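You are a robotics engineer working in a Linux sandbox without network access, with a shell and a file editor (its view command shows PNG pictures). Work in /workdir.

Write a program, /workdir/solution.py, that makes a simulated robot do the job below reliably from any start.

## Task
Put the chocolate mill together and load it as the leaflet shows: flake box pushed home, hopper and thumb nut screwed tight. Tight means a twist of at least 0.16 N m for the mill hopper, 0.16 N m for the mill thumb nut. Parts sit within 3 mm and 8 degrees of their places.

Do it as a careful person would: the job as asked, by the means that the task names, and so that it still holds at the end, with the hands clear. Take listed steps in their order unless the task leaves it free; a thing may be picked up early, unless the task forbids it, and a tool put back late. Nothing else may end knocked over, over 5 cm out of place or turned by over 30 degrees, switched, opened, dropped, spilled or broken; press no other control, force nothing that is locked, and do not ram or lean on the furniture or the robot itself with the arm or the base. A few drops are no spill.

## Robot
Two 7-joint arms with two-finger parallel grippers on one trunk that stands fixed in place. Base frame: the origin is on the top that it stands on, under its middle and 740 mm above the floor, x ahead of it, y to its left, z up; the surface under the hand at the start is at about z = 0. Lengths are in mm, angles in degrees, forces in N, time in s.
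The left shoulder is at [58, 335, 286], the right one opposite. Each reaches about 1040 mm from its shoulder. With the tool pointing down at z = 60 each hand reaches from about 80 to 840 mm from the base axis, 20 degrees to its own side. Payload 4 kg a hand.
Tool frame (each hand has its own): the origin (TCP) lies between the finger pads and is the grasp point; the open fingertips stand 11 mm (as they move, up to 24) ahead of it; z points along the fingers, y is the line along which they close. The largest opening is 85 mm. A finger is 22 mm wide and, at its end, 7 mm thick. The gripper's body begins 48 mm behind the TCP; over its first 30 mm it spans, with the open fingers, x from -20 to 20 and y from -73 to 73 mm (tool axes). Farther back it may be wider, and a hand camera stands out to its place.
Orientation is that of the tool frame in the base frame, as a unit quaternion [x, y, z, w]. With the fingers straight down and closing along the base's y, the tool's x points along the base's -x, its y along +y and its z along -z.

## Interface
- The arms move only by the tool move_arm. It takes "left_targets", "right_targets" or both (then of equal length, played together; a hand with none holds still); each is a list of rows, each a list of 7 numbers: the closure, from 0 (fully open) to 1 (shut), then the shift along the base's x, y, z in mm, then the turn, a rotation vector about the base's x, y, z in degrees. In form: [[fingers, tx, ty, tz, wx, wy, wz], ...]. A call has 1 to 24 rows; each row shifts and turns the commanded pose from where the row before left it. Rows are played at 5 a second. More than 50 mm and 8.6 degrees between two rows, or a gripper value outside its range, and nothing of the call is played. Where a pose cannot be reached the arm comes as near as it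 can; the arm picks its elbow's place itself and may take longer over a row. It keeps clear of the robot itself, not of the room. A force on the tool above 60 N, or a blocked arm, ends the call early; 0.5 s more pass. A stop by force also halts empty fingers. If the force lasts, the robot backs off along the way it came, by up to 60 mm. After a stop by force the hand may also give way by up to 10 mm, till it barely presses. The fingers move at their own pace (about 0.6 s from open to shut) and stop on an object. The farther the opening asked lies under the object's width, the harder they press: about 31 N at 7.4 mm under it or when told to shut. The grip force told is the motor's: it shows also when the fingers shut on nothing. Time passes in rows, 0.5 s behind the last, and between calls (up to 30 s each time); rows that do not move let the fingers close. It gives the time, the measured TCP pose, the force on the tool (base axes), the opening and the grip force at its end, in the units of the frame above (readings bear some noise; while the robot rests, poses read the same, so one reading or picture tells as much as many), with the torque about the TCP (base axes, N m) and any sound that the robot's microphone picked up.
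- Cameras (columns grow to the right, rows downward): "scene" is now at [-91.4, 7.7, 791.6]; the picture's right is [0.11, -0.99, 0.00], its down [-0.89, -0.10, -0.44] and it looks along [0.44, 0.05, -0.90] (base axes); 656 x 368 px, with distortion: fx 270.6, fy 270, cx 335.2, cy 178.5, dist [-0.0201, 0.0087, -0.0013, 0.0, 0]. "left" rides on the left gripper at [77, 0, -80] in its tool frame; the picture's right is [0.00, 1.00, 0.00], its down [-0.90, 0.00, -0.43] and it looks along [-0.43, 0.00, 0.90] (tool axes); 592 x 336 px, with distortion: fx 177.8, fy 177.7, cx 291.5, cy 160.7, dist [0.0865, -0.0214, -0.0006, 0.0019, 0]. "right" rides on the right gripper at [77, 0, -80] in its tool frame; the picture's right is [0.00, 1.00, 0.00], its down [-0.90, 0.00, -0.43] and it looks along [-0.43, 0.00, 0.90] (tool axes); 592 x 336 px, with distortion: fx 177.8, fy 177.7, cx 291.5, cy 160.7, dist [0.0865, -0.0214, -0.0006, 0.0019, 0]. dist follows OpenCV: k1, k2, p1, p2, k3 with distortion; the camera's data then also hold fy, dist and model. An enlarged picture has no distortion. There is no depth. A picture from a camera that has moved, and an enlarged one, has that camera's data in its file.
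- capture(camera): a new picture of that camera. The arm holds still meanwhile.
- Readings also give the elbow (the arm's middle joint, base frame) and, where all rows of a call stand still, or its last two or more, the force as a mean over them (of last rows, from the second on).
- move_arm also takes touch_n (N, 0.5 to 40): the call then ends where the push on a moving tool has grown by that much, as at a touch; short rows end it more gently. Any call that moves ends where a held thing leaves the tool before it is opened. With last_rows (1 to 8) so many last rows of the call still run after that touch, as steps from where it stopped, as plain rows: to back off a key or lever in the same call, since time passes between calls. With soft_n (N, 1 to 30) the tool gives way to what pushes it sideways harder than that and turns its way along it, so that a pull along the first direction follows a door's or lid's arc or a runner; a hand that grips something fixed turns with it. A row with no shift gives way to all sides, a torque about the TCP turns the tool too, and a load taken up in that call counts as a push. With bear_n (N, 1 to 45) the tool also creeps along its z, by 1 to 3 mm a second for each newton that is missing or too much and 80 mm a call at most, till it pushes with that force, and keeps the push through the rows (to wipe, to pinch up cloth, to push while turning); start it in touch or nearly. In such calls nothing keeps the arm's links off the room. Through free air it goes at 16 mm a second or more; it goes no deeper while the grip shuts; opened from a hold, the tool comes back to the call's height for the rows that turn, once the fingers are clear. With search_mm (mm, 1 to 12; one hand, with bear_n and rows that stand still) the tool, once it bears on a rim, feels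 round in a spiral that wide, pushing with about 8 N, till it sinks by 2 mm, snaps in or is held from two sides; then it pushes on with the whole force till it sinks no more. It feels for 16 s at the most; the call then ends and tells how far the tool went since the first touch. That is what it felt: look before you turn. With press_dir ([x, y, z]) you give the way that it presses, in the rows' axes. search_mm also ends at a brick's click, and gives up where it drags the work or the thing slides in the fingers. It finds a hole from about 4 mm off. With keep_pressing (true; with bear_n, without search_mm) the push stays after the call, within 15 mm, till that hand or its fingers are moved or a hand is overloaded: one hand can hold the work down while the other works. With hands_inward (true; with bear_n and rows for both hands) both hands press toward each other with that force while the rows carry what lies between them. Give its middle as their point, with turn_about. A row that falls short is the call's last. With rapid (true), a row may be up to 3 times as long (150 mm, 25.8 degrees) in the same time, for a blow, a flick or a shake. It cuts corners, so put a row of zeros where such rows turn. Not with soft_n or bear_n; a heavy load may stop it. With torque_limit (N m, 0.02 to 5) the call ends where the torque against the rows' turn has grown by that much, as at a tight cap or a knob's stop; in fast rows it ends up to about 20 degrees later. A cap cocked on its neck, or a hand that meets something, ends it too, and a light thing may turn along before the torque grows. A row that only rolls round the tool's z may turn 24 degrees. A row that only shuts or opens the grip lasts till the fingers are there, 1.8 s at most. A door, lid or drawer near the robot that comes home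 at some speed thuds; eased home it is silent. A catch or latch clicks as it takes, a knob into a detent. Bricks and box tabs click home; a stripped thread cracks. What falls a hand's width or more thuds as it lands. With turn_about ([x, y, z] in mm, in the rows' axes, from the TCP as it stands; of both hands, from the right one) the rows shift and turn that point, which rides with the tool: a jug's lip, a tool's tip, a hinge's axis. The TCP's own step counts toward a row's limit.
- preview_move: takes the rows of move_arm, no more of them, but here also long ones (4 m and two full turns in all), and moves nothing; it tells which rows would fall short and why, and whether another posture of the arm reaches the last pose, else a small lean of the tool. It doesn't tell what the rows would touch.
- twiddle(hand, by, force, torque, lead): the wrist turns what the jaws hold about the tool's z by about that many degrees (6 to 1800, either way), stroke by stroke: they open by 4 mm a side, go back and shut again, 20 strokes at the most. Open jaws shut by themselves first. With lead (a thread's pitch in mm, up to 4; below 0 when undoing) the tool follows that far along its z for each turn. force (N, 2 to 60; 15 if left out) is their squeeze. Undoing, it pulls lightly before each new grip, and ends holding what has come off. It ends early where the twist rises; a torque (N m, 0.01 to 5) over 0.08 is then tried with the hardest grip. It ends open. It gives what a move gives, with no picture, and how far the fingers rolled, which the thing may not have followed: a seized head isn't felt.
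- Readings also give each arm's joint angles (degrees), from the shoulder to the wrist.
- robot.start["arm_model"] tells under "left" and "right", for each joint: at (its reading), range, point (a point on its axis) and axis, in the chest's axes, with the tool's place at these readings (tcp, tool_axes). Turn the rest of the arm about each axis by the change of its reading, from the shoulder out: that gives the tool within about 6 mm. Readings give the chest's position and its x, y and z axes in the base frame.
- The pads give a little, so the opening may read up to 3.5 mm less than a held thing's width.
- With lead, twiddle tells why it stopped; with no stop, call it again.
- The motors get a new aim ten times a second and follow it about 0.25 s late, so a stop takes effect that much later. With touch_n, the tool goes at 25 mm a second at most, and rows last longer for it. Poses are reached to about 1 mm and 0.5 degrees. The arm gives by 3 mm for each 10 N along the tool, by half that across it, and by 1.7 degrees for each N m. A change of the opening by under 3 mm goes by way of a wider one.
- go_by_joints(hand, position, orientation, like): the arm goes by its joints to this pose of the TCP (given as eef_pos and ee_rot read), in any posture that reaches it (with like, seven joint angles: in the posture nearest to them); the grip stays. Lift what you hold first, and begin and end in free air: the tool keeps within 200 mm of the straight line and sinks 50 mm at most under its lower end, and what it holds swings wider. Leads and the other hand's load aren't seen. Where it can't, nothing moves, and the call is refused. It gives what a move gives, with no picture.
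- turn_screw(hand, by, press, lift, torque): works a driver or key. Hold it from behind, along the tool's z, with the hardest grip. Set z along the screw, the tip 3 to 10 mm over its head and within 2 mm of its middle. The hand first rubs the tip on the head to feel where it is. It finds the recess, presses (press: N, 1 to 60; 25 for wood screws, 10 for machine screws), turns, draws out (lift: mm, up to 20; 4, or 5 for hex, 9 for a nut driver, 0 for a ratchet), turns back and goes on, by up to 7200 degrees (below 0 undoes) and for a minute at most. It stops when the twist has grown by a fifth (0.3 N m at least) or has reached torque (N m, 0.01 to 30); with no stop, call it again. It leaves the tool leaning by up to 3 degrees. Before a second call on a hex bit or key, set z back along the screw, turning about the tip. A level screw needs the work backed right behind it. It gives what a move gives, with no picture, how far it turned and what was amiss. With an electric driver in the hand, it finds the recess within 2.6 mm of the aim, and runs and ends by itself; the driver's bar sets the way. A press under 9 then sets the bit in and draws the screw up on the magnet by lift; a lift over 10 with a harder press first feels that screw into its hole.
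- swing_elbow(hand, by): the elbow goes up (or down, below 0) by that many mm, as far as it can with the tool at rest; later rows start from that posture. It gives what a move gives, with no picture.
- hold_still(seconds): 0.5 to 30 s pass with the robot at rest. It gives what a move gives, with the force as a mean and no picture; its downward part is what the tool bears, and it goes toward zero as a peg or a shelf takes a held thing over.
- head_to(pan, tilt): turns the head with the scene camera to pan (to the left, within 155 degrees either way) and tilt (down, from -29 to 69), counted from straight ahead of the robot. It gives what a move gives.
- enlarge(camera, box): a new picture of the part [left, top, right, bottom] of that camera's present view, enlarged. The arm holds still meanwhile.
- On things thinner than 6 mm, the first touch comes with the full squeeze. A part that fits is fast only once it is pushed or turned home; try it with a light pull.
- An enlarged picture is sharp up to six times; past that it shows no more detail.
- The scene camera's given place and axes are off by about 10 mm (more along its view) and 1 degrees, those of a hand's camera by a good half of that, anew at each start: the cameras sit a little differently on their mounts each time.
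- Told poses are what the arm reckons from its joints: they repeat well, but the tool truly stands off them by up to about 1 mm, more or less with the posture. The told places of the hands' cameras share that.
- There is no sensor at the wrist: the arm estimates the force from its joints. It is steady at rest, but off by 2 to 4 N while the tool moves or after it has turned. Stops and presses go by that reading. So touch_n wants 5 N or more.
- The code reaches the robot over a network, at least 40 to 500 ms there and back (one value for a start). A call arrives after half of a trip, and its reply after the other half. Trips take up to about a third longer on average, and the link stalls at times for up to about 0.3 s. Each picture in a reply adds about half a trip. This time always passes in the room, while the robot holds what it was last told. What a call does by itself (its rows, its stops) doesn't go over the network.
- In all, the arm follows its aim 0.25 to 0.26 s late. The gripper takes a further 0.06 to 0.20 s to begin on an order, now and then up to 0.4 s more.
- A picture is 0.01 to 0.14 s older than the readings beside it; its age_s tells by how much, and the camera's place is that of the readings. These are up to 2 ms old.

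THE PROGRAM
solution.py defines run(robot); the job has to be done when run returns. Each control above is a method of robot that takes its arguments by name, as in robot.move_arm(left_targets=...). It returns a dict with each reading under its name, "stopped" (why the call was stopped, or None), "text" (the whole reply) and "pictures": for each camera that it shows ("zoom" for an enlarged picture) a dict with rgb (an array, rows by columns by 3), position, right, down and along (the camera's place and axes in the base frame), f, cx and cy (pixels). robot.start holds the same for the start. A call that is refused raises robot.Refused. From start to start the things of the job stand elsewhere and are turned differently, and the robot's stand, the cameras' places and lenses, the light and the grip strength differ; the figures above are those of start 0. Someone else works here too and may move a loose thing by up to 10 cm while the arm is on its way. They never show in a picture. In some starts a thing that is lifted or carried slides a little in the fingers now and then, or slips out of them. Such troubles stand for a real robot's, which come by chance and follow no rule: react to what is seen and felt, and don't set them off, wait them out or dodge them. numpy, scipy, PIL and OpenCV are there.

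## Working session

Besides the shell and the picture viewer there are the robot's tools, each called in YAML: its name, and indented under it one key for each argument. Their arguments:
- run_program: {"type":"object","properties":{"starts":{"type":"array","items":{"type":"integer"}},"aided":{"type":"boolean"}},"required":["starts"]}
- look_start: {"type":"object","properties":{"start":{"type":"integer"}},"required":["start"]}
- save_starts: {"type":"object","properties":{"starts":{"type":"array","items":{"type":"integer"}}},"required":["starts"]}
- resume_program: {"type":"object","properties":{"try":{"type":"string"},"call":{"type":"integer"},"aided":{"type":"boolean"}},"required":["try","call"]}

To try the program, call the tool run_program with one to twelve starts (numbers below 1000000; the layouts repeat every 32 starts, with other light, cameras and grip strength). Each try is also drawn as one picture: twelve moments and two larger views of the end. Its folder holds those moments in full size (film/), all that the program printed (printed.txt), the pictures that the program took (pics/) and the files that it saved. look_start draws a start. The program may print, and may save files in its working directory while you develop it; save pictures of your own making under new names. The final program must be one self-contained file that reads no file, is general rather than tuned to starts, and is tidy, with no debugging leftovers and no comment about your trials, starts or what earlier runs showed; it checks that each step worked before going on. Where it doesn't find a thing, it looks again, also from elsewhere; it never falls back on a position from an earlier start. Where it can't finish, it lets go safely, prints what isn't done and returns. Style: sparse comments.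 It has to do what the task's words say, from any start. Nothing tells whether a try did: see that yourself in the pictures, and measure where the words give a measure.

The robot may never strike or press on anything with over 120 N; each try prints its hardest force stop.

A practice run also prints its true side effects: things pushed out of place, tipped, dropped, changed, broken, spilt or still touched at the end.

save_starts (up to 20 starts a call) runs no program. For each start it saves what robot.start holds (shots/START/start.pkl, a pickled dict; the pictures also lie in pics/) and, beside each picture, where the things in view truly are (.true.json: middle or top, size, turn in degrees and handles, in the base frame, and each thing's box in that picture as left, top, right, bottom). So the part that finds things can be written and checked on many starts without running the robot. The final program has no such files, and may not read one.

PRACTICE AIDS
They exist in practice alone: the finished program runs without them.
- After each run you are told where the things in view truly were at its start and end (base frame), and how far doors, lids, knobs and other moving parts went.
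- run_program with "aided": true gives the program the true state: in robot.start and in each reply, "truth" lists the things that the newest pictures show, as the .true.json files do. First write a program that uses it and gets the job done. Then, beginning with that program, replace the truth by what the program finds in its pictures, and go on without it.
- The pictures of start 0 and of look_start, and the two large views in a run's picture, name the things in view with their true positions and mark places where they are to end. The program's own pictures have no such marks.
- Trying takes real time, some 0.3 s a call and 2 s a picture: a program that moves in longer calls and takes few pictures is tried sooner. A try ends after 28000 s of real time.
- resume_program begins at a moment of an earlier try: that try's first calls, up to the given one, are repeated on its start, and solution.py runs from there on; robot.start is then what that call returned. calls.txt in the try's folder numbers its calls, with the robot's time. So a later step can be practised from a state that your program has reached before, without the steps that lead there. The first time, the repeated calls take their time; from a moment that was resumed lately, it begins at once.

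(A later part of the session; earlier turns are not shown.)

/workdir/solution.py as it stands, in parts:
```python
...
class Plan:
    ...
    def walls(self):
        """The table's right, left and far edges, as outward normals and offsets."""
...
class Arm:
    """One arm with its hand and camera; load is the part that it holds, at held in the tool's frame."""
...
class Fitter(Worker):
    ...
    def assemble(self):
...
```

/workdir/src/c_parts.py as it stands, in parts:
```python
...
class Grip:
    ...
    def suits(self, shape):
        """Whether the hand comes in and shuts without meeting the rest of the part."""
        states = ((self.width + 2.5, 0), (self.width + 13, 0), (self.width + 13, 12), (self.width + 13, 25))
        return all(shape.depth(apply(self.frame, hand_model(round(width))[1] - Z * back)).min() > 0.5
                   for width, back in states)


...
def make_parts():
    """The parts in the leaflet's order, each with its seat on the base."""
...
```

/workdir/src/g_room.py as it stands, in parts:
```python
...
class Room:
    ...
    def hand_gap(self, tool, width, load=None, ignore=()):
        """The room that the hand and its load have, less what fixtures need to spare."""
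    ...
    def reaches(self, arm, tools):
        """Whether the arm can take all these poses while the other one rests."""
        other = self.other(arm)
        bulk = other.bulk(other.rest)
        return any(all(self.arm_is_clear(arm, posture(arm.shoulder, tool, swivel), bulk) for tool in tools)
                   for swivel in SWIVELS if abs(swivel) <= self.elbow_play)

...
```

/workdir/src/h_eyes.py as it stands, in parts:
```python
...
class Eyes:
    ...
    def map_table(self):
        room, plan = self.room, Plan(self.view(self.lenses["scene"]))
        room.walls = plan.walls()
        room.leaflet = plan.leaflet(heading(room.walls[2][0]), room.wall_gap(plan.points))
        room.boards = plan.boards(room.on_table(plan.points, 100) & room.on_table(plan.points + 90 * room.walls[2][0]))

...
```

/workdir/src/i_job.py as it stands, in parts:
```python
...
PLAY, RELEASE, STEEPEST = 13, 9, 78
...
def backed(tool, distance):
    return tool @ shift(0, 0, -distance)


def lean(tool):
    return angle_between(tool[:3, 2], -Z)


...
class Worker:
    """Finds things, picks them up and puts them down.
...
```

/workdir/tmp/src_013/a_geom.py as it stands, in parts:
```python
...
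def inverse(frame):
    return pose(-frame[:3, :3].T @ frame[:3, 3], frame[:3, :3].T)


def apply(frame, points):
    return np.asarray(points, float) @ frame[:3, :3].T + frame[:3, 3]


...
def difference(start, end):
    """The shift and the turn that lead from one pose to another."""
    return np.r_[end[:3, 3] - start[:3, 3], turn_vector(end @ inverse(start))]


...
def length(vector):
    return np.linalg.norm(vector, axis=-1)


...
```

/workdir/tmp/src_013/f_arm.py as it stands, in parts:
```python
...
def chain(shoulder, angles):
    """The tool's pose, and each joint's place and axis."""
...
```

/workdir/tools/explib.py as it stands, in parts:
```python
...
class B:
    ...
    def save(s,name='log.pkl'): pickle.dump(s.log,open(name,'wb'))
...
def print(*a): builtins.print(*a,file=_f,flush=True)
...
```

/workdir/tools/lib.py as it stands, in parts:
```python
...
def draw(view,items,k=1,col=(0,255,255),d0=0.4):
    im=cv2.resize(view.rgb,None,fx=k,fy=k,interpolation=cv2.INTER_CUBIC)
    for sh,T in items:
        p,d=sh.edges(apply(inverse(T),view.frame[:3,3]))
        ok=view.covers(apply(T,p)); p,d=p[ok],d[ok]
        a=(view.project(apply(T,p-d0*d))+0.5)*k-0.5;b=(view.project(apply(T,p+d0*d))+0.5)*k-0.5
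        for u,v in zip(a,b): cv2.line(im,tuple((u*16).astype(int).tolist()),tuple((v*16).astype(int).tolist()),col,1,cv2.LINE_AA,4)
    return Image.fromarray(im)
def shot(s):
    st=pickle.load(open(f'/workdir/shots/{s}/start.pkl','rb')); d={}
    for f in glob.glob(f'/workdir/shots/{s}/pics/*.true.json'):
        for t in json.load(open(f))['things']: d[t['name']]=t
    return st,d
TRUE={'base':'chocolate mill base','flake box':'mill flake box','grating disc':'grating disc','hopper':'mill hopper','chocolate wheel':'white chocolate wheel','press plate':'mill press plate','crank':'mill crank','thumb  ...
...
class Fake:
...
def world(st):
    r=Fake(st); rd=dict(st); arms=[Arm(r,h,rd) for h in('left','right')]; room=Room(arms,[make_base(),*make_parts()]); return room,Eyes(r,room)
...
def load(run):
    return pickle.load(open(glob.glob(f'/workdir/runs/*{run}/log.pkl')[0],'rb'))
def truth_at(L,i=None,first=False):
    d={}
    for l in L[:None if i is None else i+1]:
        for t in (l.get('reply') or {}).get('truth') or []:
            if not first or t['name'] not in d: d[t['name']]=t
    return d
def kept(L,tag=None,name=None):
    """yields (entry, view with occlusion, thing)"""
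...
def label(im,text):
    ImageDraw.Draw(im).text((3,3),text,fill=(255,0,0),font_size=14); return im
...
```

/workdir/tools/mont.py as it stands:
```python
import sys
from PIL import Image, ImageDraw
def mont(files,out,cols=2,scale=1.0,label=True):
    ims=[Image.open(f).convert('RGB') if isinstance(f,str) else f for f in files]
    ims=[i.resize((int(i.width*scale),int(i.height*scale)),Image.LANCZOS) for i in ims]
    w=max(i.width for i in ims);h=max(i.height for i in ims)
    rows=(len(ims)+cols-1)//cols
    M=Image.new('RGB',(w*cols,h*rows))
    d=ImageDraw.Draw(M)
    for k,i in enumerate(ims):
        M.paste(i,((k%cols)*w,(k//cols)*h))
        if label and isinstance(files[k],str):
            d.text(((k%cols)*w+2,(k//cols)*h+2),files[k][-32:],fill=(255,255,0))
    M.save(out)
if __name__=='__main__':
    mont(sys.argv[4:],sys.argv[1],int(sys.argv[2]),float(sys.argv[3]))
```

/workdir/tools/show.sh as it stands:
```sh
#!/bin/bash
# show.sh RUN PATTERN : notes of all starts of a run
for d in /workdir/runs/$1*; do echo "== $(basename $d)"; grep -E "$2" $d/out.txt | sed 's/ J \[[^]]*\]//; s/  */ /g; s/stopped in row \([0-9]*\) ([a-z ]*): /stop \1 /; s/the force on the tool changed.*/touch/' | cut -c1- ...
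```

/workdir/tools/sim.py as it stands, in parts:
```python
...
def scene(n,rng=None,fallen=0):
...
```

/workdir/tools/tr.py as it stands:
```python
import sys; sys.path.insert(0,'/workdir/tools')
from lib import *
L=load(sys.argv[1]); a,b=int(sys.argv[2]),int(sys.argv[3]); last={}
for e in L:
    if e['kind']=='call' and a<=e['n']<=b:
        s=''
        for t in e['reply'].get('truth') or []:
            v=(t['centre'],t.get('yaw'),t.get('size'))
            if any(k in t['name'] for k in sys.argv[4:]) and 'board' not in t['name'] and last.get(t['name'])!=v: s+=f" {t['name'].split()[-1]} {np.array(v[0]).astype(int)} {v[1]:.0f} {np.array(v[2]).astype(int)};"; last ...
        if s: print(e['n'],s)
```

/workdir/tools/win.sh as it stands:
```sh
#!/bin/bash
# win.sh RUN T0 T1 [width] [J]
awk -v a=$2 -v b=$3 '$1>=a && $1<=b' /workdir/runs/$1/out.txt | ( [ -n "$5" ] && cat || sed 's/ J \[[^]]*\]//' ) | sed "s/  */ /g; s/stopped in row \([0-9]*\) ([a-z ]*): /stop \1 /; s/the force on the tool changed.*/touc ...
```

```bash
cd /workdir && tools/show.sh 014 ' walls | align ' 120 | paste - - - ; python3 - <<'E'
import sys; sys.path.insert(0,'/workdir/tools')
from lib import *
L=load('014_start3'); w=Worker(Fake(L[0]['reply'])); a=w.arms[0]
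for e in L:
    if e['kind']=='call':
        a.readings.update(e['reply'])
        if e['n'] in (54,55,57,58,59,60,61,62): print(e['n'],chain(a.shoulder,a.angles)[1][3],e['reply']['left_elbow'],[l for l in e['reply']['text'].split('\n') if 'leant' in l])
print({k:(t['centre'],t['yaw'],t['size']) for k,t in truth_at(L).items() if 'leaf' in k or 'table' in k or 'wall' in k})
st,tr=shot(3); room,eyes=world(st); eyes.map_table(); print(room.walls)
E
tools/win.sh 014_start3 235 610 130 | grep -E 'GRIP|SETB|load|LOWER|LINE|measure' | head -34
```

```text
== 014_start1	 17.0 walls [575, 590, 660] [array([ 287.94, -256.44]), array([291.28, 315.55])]	 68.1 align head [ 25.08 5.39 -18.06 0.2 -0.46 1.32] 0.71
== 014_start10	 11.8 walls [365, 815, 635] [array([224.38, -93.14]), array([227.7 , 520.44])]	 51.7 align head [-4.58 12.52 -1.37 0.62 0.33 -0.04] 0.70
== 014_start3	 14.2 walls [700, 475, 755] [array([ 306.49, -378.6 ]), array([371.27, 192.64])]	 59.8 align head [ 16.05 -15.3 -13.73 -0.36 -0.79 -0.81] 0.76
== 014_start4	 13.1 walls [480, 705, 660] [array([ 276.47, -199.53]), array([279.63, 370.02])]	 52.1 align head [ 5.91 -4.15 3. 0.55 -0.3 -0.15] 0.75
== 014_start6	 15.4 walls [610, 575, 740] [array([359.93, 262.66]), array([ 361.19, -278.12])]	 54.0 align head [-11.41 -11.43 4.56 -0.83 0.24 -0.44] 0.73
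== 014_start7	 13.7 walls [710, 450, 585] [array([248. , 174.11]), array([ 249.51, -406.6 ])]	 56.2 align head [ 3.96 11.49 -12.53 0.37 0.6 0.57] 0.71
54 [242.3  358.22 664.11] [238.9, 363.8, 664.9] []
55 [271.16 388.96 645.07] [267.0, 393.9, 645.9] []
57 [332.17 430.68 590.63] [327.0, 436.3, 592.9] ['the left upper arm leant on something, up to 70 N']
58 [333.84 430.75 589.11] [329.0, 435.9, 592.0] ['the left upper arm leant on something, up to 63 N']
59 [335.18 430.16 588.09] [329.9, 436.1, 590.1] ['the left upper arm leant on something, up to 46 N']
60 [335.   430.64 588.09] [329.9, 436.1, 590.1] ['the left upper arm leant on something, up to 28 N']
61 [280.54 413.78 634.35] [275.0, 419.1, 636.1] ['the left upper arm leant on something, up to 15 N']
62 [254.07 422.15 647.73] [246.9, 427.1, 649.9] ['the left upper arm leant on something, up to 60 N']
{'chocolate mill leaflet': ([618.0, -90.0, 133.0], -85.0, [420.0, 193.0, 265.0])}
[(array([-0., -1., -0.]), np.float64(700.0)), (array([0., 1., 0.]), np.float64(470.0)), (array([1., 0., 0.]), np.float64(755.0))]
 240.4 load disc [ -5.62 -0.08 -0.93 0.25 -26.81 0.08] 0.85 (0, 0, -15)
 240.4 LINE UP disc [ -7.88 9.18 -1.37 -22.07 -15.4 0.61] held [-5.34 -0.1 31.97] 26.89
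 247.2 load disc [-12.99 -0.62 0.17 2.18 -30.95 1.96] 0.47 (6, 6, 30)
 247.2 LINE UP disc [ -3.4 7.43 0.85 -27.3 -15.47 0.86] held [-18.33 -0.71 32.14] 57.90
 256.9 load disc [ 4.04 0.77 3.06 -0.09 1.14 -0.03] 0.50 (6, 6, 30)
 256.9 LINE UP disc [ 2.89 2.89 -1.33 0.95 -0.65 0.14] held [-14.29 0.06 35.2 ] 56.76
 259.6 load disc [ 1.57 1.06 2.25 0.51 -12.04 1.37] 0.48 (6, 6, 30)
 259.6 LINE UP disc [ 6.82 5.86 -6.49 -8.28 8.77 0.8 ] held [-12.71 1.12 37.45] 68.80
 259.6 SETBACK disc it sits badly in the fingers
 265.3 load disc [-4.92 0.18 5.68 0.45 5.41 2.23] 0.49 (6, 6, 30)
 265.3 LINE UP disc [ 1.83 -1. 10.23 5.55 -0.21 0.6 ] held [-17.63 1.3 43.13] 63.47
 267.9 load disc [-0.5 -0.15 0.83 -0.15 0.67 -0.12] 0.50 (6, 6, 30)
 267.9 LINE UP disc [-0.32 -0.19 0.71 0.82 -0.35 -0.39] held [-18.13 1.15 43.96] 62.78
 273.7 LOWERED disc [-0.25 0.33 75.99]
 289.9 LOWERED disc [37.27 60.73 19.6 ]
 312.8 SETBACK disc it caught on its way down
 315.7 load disc [ 0.69 0.17 -0.89 -0.61 0.41 -1.08] 0.48 (6, 6, 30)
 336.6 SETBACK disc it is no longer where it was
 350.4 GRIP disc left 54 6.40 [380.64 159.98 35.51] yaw -56.3 tilt 147.3
 352.7 measure disc [378.06 166.39 27.29] yaw 41.3 tilt 138.4 [ 0.65 -1.28 3. 1.17 0.87 -0.02] 0.76
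 352.7 GRIP disc left 54 7.40 [379.66 161.28 39.93] yaw -58.1 tilt 160.6
 354.2 measure disc [378.09 166.58 27.2 ] yaw 41.0 tilt 138.5 [ 0.03 0.2 -0.09 -0.08 0.18 -0.39] 0.82
 364.6 load disc [ 0.63 -0.41 -0.02 0.33 -0.18 -0.56] 0.77 (0, 0, 0)
 375.6 GRIP disc left 54 6.40 [356.09 153.89 41.67] yaw -127.6 tilt 145.7
 378.1 measure disc [364.77 163.72 27.16] yaw -30.0 tilt 138.7 [ 2.22 4.09 -3.52 0.06 -0.06 0.03] 0.80
 378.1 GRIP disc left 54 6.40 [358.3 157.97 38.14] yaw -127.6 tilt 145.6
 379.4 measure disc [364.65 163.99 27.12] yaw -30.1 tilt 138.8 [-0.13 0.28 -0.04 0.11 -0.04 -0.05] 0.79
 388.0 load disc [-0.33 0.22 0.2 -0.07 0.21 0.26] 0.76 (0, 0, 0)
 398.0 GRIP disc left 54 6.40 [356.26 153.1 41.43] yaw -124.1 tilt 146.4
 400.2 measure disc [363.21 163.66 27.3 ] yaw -33.3 tilt 138.6 [ 2.43 3.35 -3.05 -0.01 -0.05 0.1 ] 0.78
 400.2 GRIP disc left 54 6.40 [358.69 156.44 38.38] yaw -124.0 tilt 146.4
 401.5 measure disc [363.25 163.88 27.26] yaw -33.3 tilt 138.7 [ 0.04 0.22 -0.04 0.11 -0.06 -0.02] 0.77
 410.0 load disc [-0.49 -0.69 0.41 0.1 -0.06 -0.36] 0.76 (0, 0, 0)
 419.9 GRIP disc left 54 6.40 [354.11 154.16 41.9 ] yaw -150.5 tilt 146.2
```

```bash
cd /workdir && cat > tools/loads.py <<'E'
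import sys; sys.path.insert(0,'/workdir/tools')
from lib import *
import collections
S=collections.defaultdict(list); th={t.name:t for t in make_parts()}
for r in sorted(sum((glob.glob(f'/workdir/runs/{a}*/log.pkl') for a in sys.argv[1:]),[])):
    L=pickle.load(open(r,'rb'))
    for i,e in enumerate(L):
        if e['kind']=='keep' and e['tag']=='load':
            t=truth_at(L,i).get(TRUE[e['name']]); sh=th[e['name']].shape
            err=apply(e['found'],sh.middle)-t['centre']; d=difference(inverse(e['tool'])@e['frame'],inverse(e['tool'])@e['found'])
            S[e['name']].append(length(err))
            if length(err)>2.5 or length(d[:3])>3 or length(d[3:])>4: print(r.split('/')[3],e['call'],e['name'],'err',err.round(1),'change',d.round(0))
print({k:len(v) for k,v in S.items()})
E
python3 tools/loads.py 008 009 01; cat runs/01[034]*/out.txt | grep ' load ' | sed 's/.* load \([a-z ]*\) \[.*\] \([0-9.]*\) .*/\1 \2/' | sort | awk '{k=$1; a[k]=a[k]" "$NF} END{for(k in a) print k,a[k]}'
```

```text
008_start12 52 flake box err [-3.1  0.6 68.2] change [ 2.  1. -2. -3.  1.  0.]
008_start12 54 flake box err [ -13.3 -319.6   55.3] change [ 4.  0. -2.  0.  4. -1.]
010_start12 143 press plate err [-0.5 -1.   0.6] change [0. 0. 4. 0. 0. 0.]
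010_start12 192 crank err [ 0.3 -0.3  1.3] change [-2. -1.  2.  1. -2. -0.]
010_start12 264 crank err [ 0.6 -1.4  2.1] change [-1. -0.  2.  0. -1. -0.]
010_start12 313 crank err [ 0.6 -0.7  0.7] change [-1. -1.  3.  0. -1.  0.]
010_start12 361 crank err [ 0.2 -0.5  1. ] change [-2. -1.  3.  1. -1. -0.]
010_start3 49 flake box err [-0.8 -0.8  0.2] change [ 2. -0.  3. -0.  3.  0.]
010_start3 391 crank err [-0.3 -0.5  1.7] change [-2. -0.  2. -1. -1.  1.]
010_start9 226 crank err [-1.5  0.1 -0.3] change [-2.  0. -2. -0. -1.  2.]
013_start0 202 press plate err [ 0.9 -0.1  0.6] change [-0.  0.  5.  0. -1. -1.]
013_start1 209 crank err [ 0.5 -0.8  3.3] change [ 0. -0.  1. -0. -0.  0.]
013_start1 235 crank err [-0.  -0.8  2.9] change [-0. -1.  1. -0. -1.  0.]
013_start1 280 crank err [ 0.7 -0.8  3.7] change [-0. -0.  1.  0. -1.  0.]
013_start1 305 crank err [ 0.3 -1.   2.9] change [-0. -0.  1. -0. -1.  0.]
013_start1 354 crank err [ 0.  -0.2  3. ] change [-1.  0.  1. -0. -1.  0.]
013_start1 379 crank err [ 0.2 -0.6  4.4] change [ 0. -0.  0.  0. -1.  0.]
013_start1 403 crank err [ 0.2 -0.5  2.6] change [-1.  0.  2. -0. -1.  0.]
013_start1 424 crank err [ 0.7 -0.9  2.6] change [-1. -0.  2. -1. -1.  0.]
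013_start1 446 crank err [-0.2 -0.8  2.8] change [-0. -0.  0. -0. -1.  0.]
013_start1 468 crank err [-0.5  0.1  2.8] change [-1.  0.  2. -0. -1.  0.]
013_start1 490 crank err [-0.2 -0.8  2.4] change [-1. -0.  2. -0. -2.  0.]
013_start1 513 crank err [ 0.6 -1.1  2.3] change [-1. -0.  2.  1. -1.  0.]
013_start7 307 crank err [-0.6 -0.1 -0.2] change [-1.  2. -0. -0. -5.  3.]
013_start7 347 crank err [-2.2 -1.1  5.7] change [ 1. -0. -1. -0.  0.  0.]
013_start7 357 crank err [-1.2  0.4  4.6] change [ 0.  0. -0. -0.  0.  0.]
013_start7 366 crank err [-2.4 -1.   5.3] change [ 0. -0. -0.  0.  0. -0.]
014_start3 50 flake box err [  4.7 -29.7  17.4] change [ 3.  0.  6. -3. 28.  1.]
014_start3 56 flake box err [-0.6  0.3 18.9] change [  3.  -0.  -1.   1. -14.   0.]
014_start3 115 grating disc err [-0.2 -0.2  0.5] change [ -6.  -0.  -1.   0. -27.   0.]
014_start3 119 grating disc err [ -4.4   6.6 -10.9] change [-13.  -1.   0.   2. -31.   2.]
014_start3 123 grating disc err [ -2.6  -1.6 -11.4] change [ 4.  1.  3. -0.  1. -0.]
014_start3 126 grating disc err [ -6.8  -4.6 -10.7] change [  2.   1.   2.   1. -12.   1.]
014_start3 130 grating disc err [ -8.8  -9.4 -15.7] change [-5.  0.  6.  0.  5.  2.]
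014_start3 133 grating disc err [ -8.9  -8.9 -17.4] change [-1. -0.  1. -0.  1. -0.]
014_start3 145 grating disc err [-10.8  -2.2 -16.8] change [ 1.  0. -1. -1.  0. -1.]
014_start7 236 press plate err [-0.   0.   0.2] change [ 3. -1. 11.  2. -1.  6.]
014_start7 272 crank err [-0.3 -0.2 -0.5] change [-1.  1.  0. -0. -4.  2.]
{'flake box': 24, 'grating disc': 40, 'hopper': 23, 'chocolate wheel': 20, 'press plate': 25, 'crank': 67, 'thumb nut': 12}
grating  0.47 0.48 0.48 0.49 0.50 0.50 0.67 0.69 0.71 0.71 0.72 0.72 0.73 0.73 0.74 0.75 0.75 0.75 0.76 0.76 0.76 0.76 0.76 0.76 0.76 0.76 0.77 0.77 0.77 0.77 0.78 0.81 0.81 0.82 0.84 0.85
press  0.74 0.74 0.75 0.76 0.76 0.76 0.80 0.80 0.80 0.82 0.82 0.82 0.82 0.82 0.83 0.83 0.83 0.83 0.83 0.84 0.84 0.85 0.86
flake  0.33 0.50 0.61 0.63 0.64 0.64 0.64 0.65 0.66 0.66 0.66 0.66 0.67 0.67 0.68 0.69 0.69 0.70 0.70 0.74
chocolate  0.67 0.68 0.68 0.69 0.71 0.71 0.73 0.73 0.74 0.75 0.77 0.77 0.77 0.77 0.79 0.81 0.84 0.84
hopper  0.71 0.71 0.71 0.72 0.72 0.74 0.74 0.75 0.75 0.75 0.75 0.75 0.76 0.76 0.77 0.78 0.78 0.78 0.80 0.80 0.85
thumb  0.78 0.79 0.83 0.84 0.84 0.85 0.86 0.87 0.87 0.87 0.88 0.88
crank  0.64 0.66 0.67 0.67 0.67 0.67 0.67 0.67 0.68 0.68 0.68 0.68 0.69 0.69 0.69 0.69 0.70 0.70 0.70 0.70 0.71 0.71 0.72 0.73 0.74 0.75 0.75 0.75 0.75 0.76 0.76 0.76 0.77 0.77 0.77 0.77 0.77 0.77 0.78 0.78 0.78 0.78 0.78 0.78 0.78 0.80 0.80 0.80 0.81 0.81 0.82 0.82 0.83 0.83 0.83 0.83 0.83 0.83 0.83 0.84 0.84 0.84 0.85
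```

```bash
cd /workdir && python3 tools/tr.py 014_start3 111 124 disc; python3 - <<'E'
import sys; sys.path.insert(0,'/workdir/tools')
from lib import *
L=load('014_start3'); ims=[]
for e,v,th in kept(L,'load'):
    if e['call'] in (50,56,115,119,123,133): ims.append(label(draw(v,[(th.shape,e['found'])],480/v.size[0]),str(e['call'])))
W=Image.new('RGB',(480*3,ims[0].size[1]*2))
for i,im in enumerate(ims): W.paste(im,(480*(i%3),ims[0].size[1]*(i//3)))
W.save('tmp/a.png')
E
tools/win.sh 014_start3 234 248 150
```

```text
111  disc [398  58   9] 170 [54 51 18];
112  disc [397  58   9] 170 [54 51 18];
113  disc [397  60  84] 161 [54 51 18];
114  disc [347 -70 173] -165 [54 51 18];
117  disc [349 -72 176] -164 [54 51 18];
118  disc [345 -71 178] -157 [54 51 18];
122  disc [345 -72 187] 140 [54 51 18];
 234.0 # 110 l 1 [396.2, 58.1, 31.2] F [0.0, 1.5, -1.9] Mz 0.01 w 30.70 0.00 ['hardest of base, trunk or arm so far: 67 N', 'stops so far: 4']
 234.9 # 111 l 1 [397.0, 58.0, 32.9] F [0.0, 0.6, -2.5] Mz 0.00 w 30.70 0.10 ['hardest of base, trunk or arm so far: 67 N', 'stops so far: 4']
 236.1 # 112 l 1 [397.2, 58.1, 32.9] F [0.6, 1.3, -2.3] Mz 0.01 w 17.50 41.60 ['hardest of base, trunk or arm so far: 67 N', 'stops so far: 4']
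 237.9 # 113 l 6 [397.2, 57.9, 108.0] F [0.8, 1.5, -3.0] Mz -0.05 w 16.80 42.10 ['hardest of base, trunk or arm so far: 67 N', 'stops so far: 4']
 240.4 # 114 l 9 [347.6, -71.4, 197.7] F [0.3, 1.8, -2.7] Mz -0.06 w 16.80 42.00 ['hardest of base, trunk or arm so far: 67 N', 'stops so far: 4']
 240.4 load disc [ -5.62 -0.08 -0.93 0.25 -26.81 0.08] 0.85 (0, 0, -15)
 240.4 base [345.29 -69.83 0.39] yaw -175.1 tilt 0.1 [-2.06 1.13 0.68 -0.03 0.03 0.5 ] 0.75
 240.4 LINE UP disc [ -7.88 9.18 -1.37 -22.07 -15.4 0.61] held [-5.34 -0.1 31.97] 26.89
 245.4 # 117 go_b l 0 [348.0, -71.1, 197.5] F [-1.2, 1.9, -2.8] Mz -0.19 w 16.30 41.50 ['hardest of base, trunk or arm so far: 67 N', 'stops so far: 4
 247.2 # 118 l 6 [338.9, -62.5, 196.6] F [1.8, 2.5, 0.6] Mz -0.21 w 16.30 41.90 ['hardest of base, trunk or arm so far: 67 N', 'stops so far: 4']
 247.2 load disc [-12.99 -0.62 0.17 2.18 -30.95 1.96] 0.47 (6, 6, 30)
 247.2 base [344.85 -69.9 -0.16] yaw -175.1 tilt 0.0 [-0.44 -0.07 -0.55 -0.08 -0.05 0.05] 0.82
 247.2 LINE UP disc [ -3.4 7.43 0.85 -27.3 -15.47 0.86] held [-18.33 -0.71 32.14] 57.90
```

View /workdir/tmp/a.png

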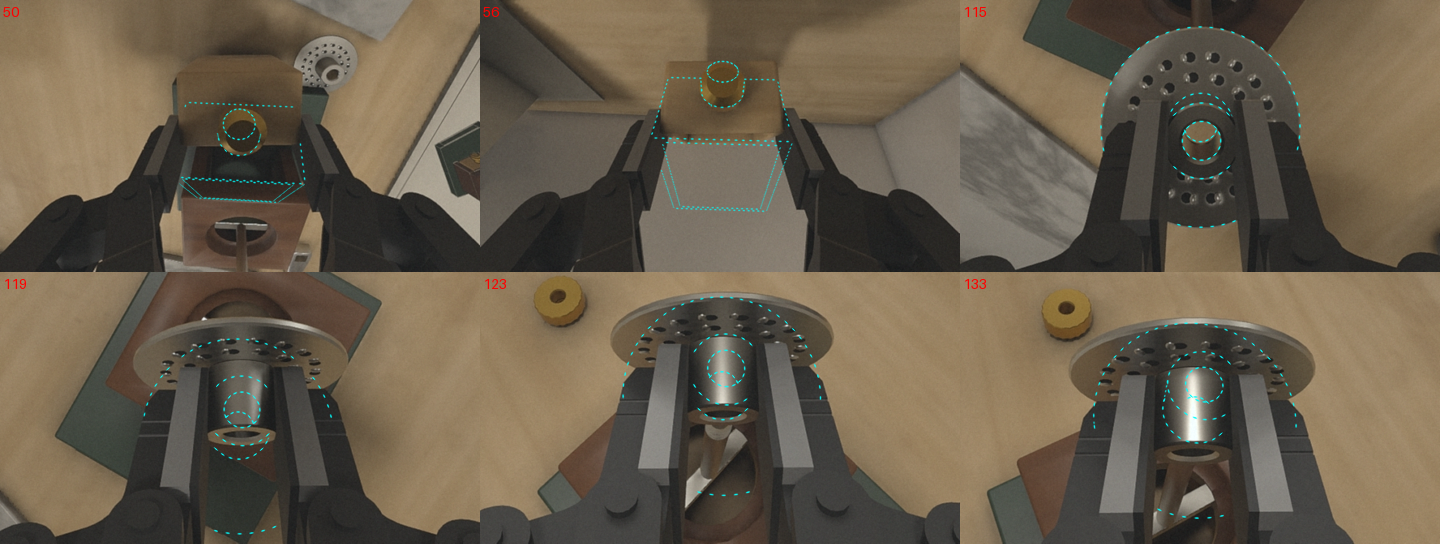

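```bash
cd /workdir && cat > tools/replay.py <<'E'
# replay.py RUN CALL [SETBACK substring] -> tmp/state_RUN.pkl (state just before that call / at that setback)
import sys,pickle,glob,numpy as np,os
run=sys.argv[1]; N=int(sys.argv[2]); pat=sys.argv[3] if len(sys.argv)>3 else None
d=glob.glob(f'/workdir/runs/*{run}')[0]; L=pickle.load(open(d+'/log.pkl','rb')); G={}
exec(open(d+'/solution.py').read(),G)
class Stop(BaseException): pass
calls=[e for e in L if e['kind'] in('call','refused')]
class R:
    start=L[0]['reply']; n=0
    class Refused(Exception): pass
    def __getattr__(s,name):
        def f(**k):
            if s.n+1>=N or s.n>=len(calls): raise Stop
            e=calls[s.n]; s.n+=1
            if e['name']!=name: print('DIVERGED',s.n,name,e['name']); raise Stop
            if e['kind']=='refused': raise s.Refused(e['text'])
            return e['reply']
        return f
def note(*a):
    if pat and a[0]=='SETBACK' and pat in str(a[2]): raise Stop
G['note']=note; G['keep']=lambda *a,**k:None
r=R(); w=G['Fitter'](r)
try: w.assemble()
except Stop: pass
rd={k:v for k,v in w.arms[0].readings.items()}
pickle.dump(dict(start=r.start,readings=rd,walls=w.room.walls,leaflet=w.room.leaflet,boards=w.room.boards,things=[(t.frame,t.fitted,t.seat) for t in w.room.things],
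  arms=[(a.rest,a.mount,a.opening,a.load and a.load.name,a.held) for a in w.arms],truth={t['name']:t for e in [L[0]]+calls[:r.n] for t in (e.get('reply') or {}).get('truth') or []}),open(f'/workdir/tmp/state_{run}.pkl','wb'))
print('stopped at',r.n,[round(x[1]) for x in w.room.walls],w.room.walls[1][0],[(b[:2,3].round(1),round(G['heading'](b[:3,0]),1)) for b in w.room.boards])
E
cat >> tools/sim.py <<'E'

def restore(run):
    S=pickle.load(open(f'/workdir/tmp/state_{run}.pkl','rb')); sim,w=scene(0); room=w.room
    for a,(rest,mount,op,ld,held) in zip(w.arms,S['arms']):
        a.shoulder=Arm(Fake(S['start']),a.side,{}).shoulder; a.rest,a.mount,a.opening,a.held=rest,mount,op,held; a.load=next((t for t in room.things if t.name==ld),None)
    sim.r.update(S['readings']); w.arms[0].readings.update(S['readings']); room.walls,room.leaflet,room.boards=S['walls'],S['leaflet'],S['boards']
    for t,(f,fitted,seat) in zip(room.things,S['things']): t.frame,t.fitted,t.seat=f,fitted,seat
    sim.truth=S['truth']; return sim,w
E
export OMP_NUM_THREADS=1; python3 tools/replay.py 014_start3 53 & python3 tools/replay.py 014_start7 999 'get at' ; wait
```

```text
flake box: the left hand fell short of its goal
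flake box: the left hand fell short of its goal
stopped at 52 [690, 495, 745] [-0.01  1.    0.  ] [(array([357.1, 208.1]), 75.6), (array([ 301. , -368.8]), 77.4)]
flake box: it is no longer where it was
chocolate wheel: it lies otherwise than it seemed
chocolate wheel: it slipped out of the fingers
thumb nut: no hand can get at it
stopped at 299 [740, 450, 600] [0. 1. 0.] [(array([248.3, 160.1]), 2.2), (array([ 247.8, -422.2]), 0.1)]
```

```bash
cd /workdir && cat > tmp/s2.py <<'E'
exec(open('tools/sim.py').read())
sim,w=restore('014_start7'); room=w.room
nut=w.parts[-1]; print(nut.frame, nut.foot, nut.middle,sim.truth['mill thumb nut'])
room.elbow_play=30
import collections
c=collections.Counter()
for g in nut.spare_grips:
    tool=nut.frame@g.frame
    if lean(tool)>=STEEPEST: continue
    gap=min([room.hand_gap(tool,g.width,ignore=[nut])]+[room.hand_gap(backed(tool,b),g.width+PLAY,ignore=[nut]) for b in (0,20,50)])
    r=[room.reaches(a,[tool,backed(tool,50)]) for a in w.arms]
    c[(round(lean(tool),-1),bool(gap>1.5),tuple(r),g.suits(nut.shape))]+=1
for k in sorted(c):
    if any(k[2]): print(k,c[k])
E
OMP_NUM_THREADS=1 python3 tmp/s2.py; grep -E '(pin|leads) thumb' runs/014_start7/out.txt | cut -c1-150
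```

```text
[[   0.9     0.02   -0.44  139.11]
 [  -0.03    1.     -0.03 -412.24]
 [   0.44    0.04    0.9     0.65]
 [   0.      0.      0.      1.  ]] -3.7700702522218625 [ 135.76 -412.46    7.44] {'name': 'mill thumb nut', 'centre': [138.0, -415.0, 12.0], 'size': [30.0, 30.0, 16.0], 'yaw': 157.0, 'tilt': 28, 'foot_top_z': [-4.0, 28.0]}
(20.0, False, (True, False), True) 8
(30.0, False, (False, True), True) 12
(30.0, False, (True, False), True) 4
(40.0, False, (False, True), True) 16
(40.0, False, (True, False), True) 8
(50.0, False, (False, True), True) 48
(50.0, False, (True, False), True) 4
(50.0, False, (True, True), True) 4
(60.0, False, (False, True), True) 12
(60.0, False, (True, True), True) 8
(70.0, False, (False, True), True) 26
(70.0, False, (True, True), True) 4
(80.0, False, (True, True), True) 4
  56.2 leads thumb nut [(0.43, [318.0, 290.0]), (0.31, [285.0, 265.0]), (0.25, [146.0, -37.0])]
  56.2 pin thumb nut [311.07 293.29   8.67] yaw 5.7 tilt 28.8 0.50
  56.2 pin thumb nut [284.32 262.05   8.2 ] yaw 2.8 tilt 28.1 0.34
  56.2 pin thumb nut [145.48 -43.94  18.86] yaw -170.5 tilt 94.0 0.57
  56.2 leads thumb nut []
  56.2 leads thumb nut [(0.73, [137.0, -412.0]), (0.73, [137.0, -413.0])]
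  56.2 pin thumb nut [ 141.91 -412.09    6.44] yaw -1.9 tilt 29.6 0.83
```

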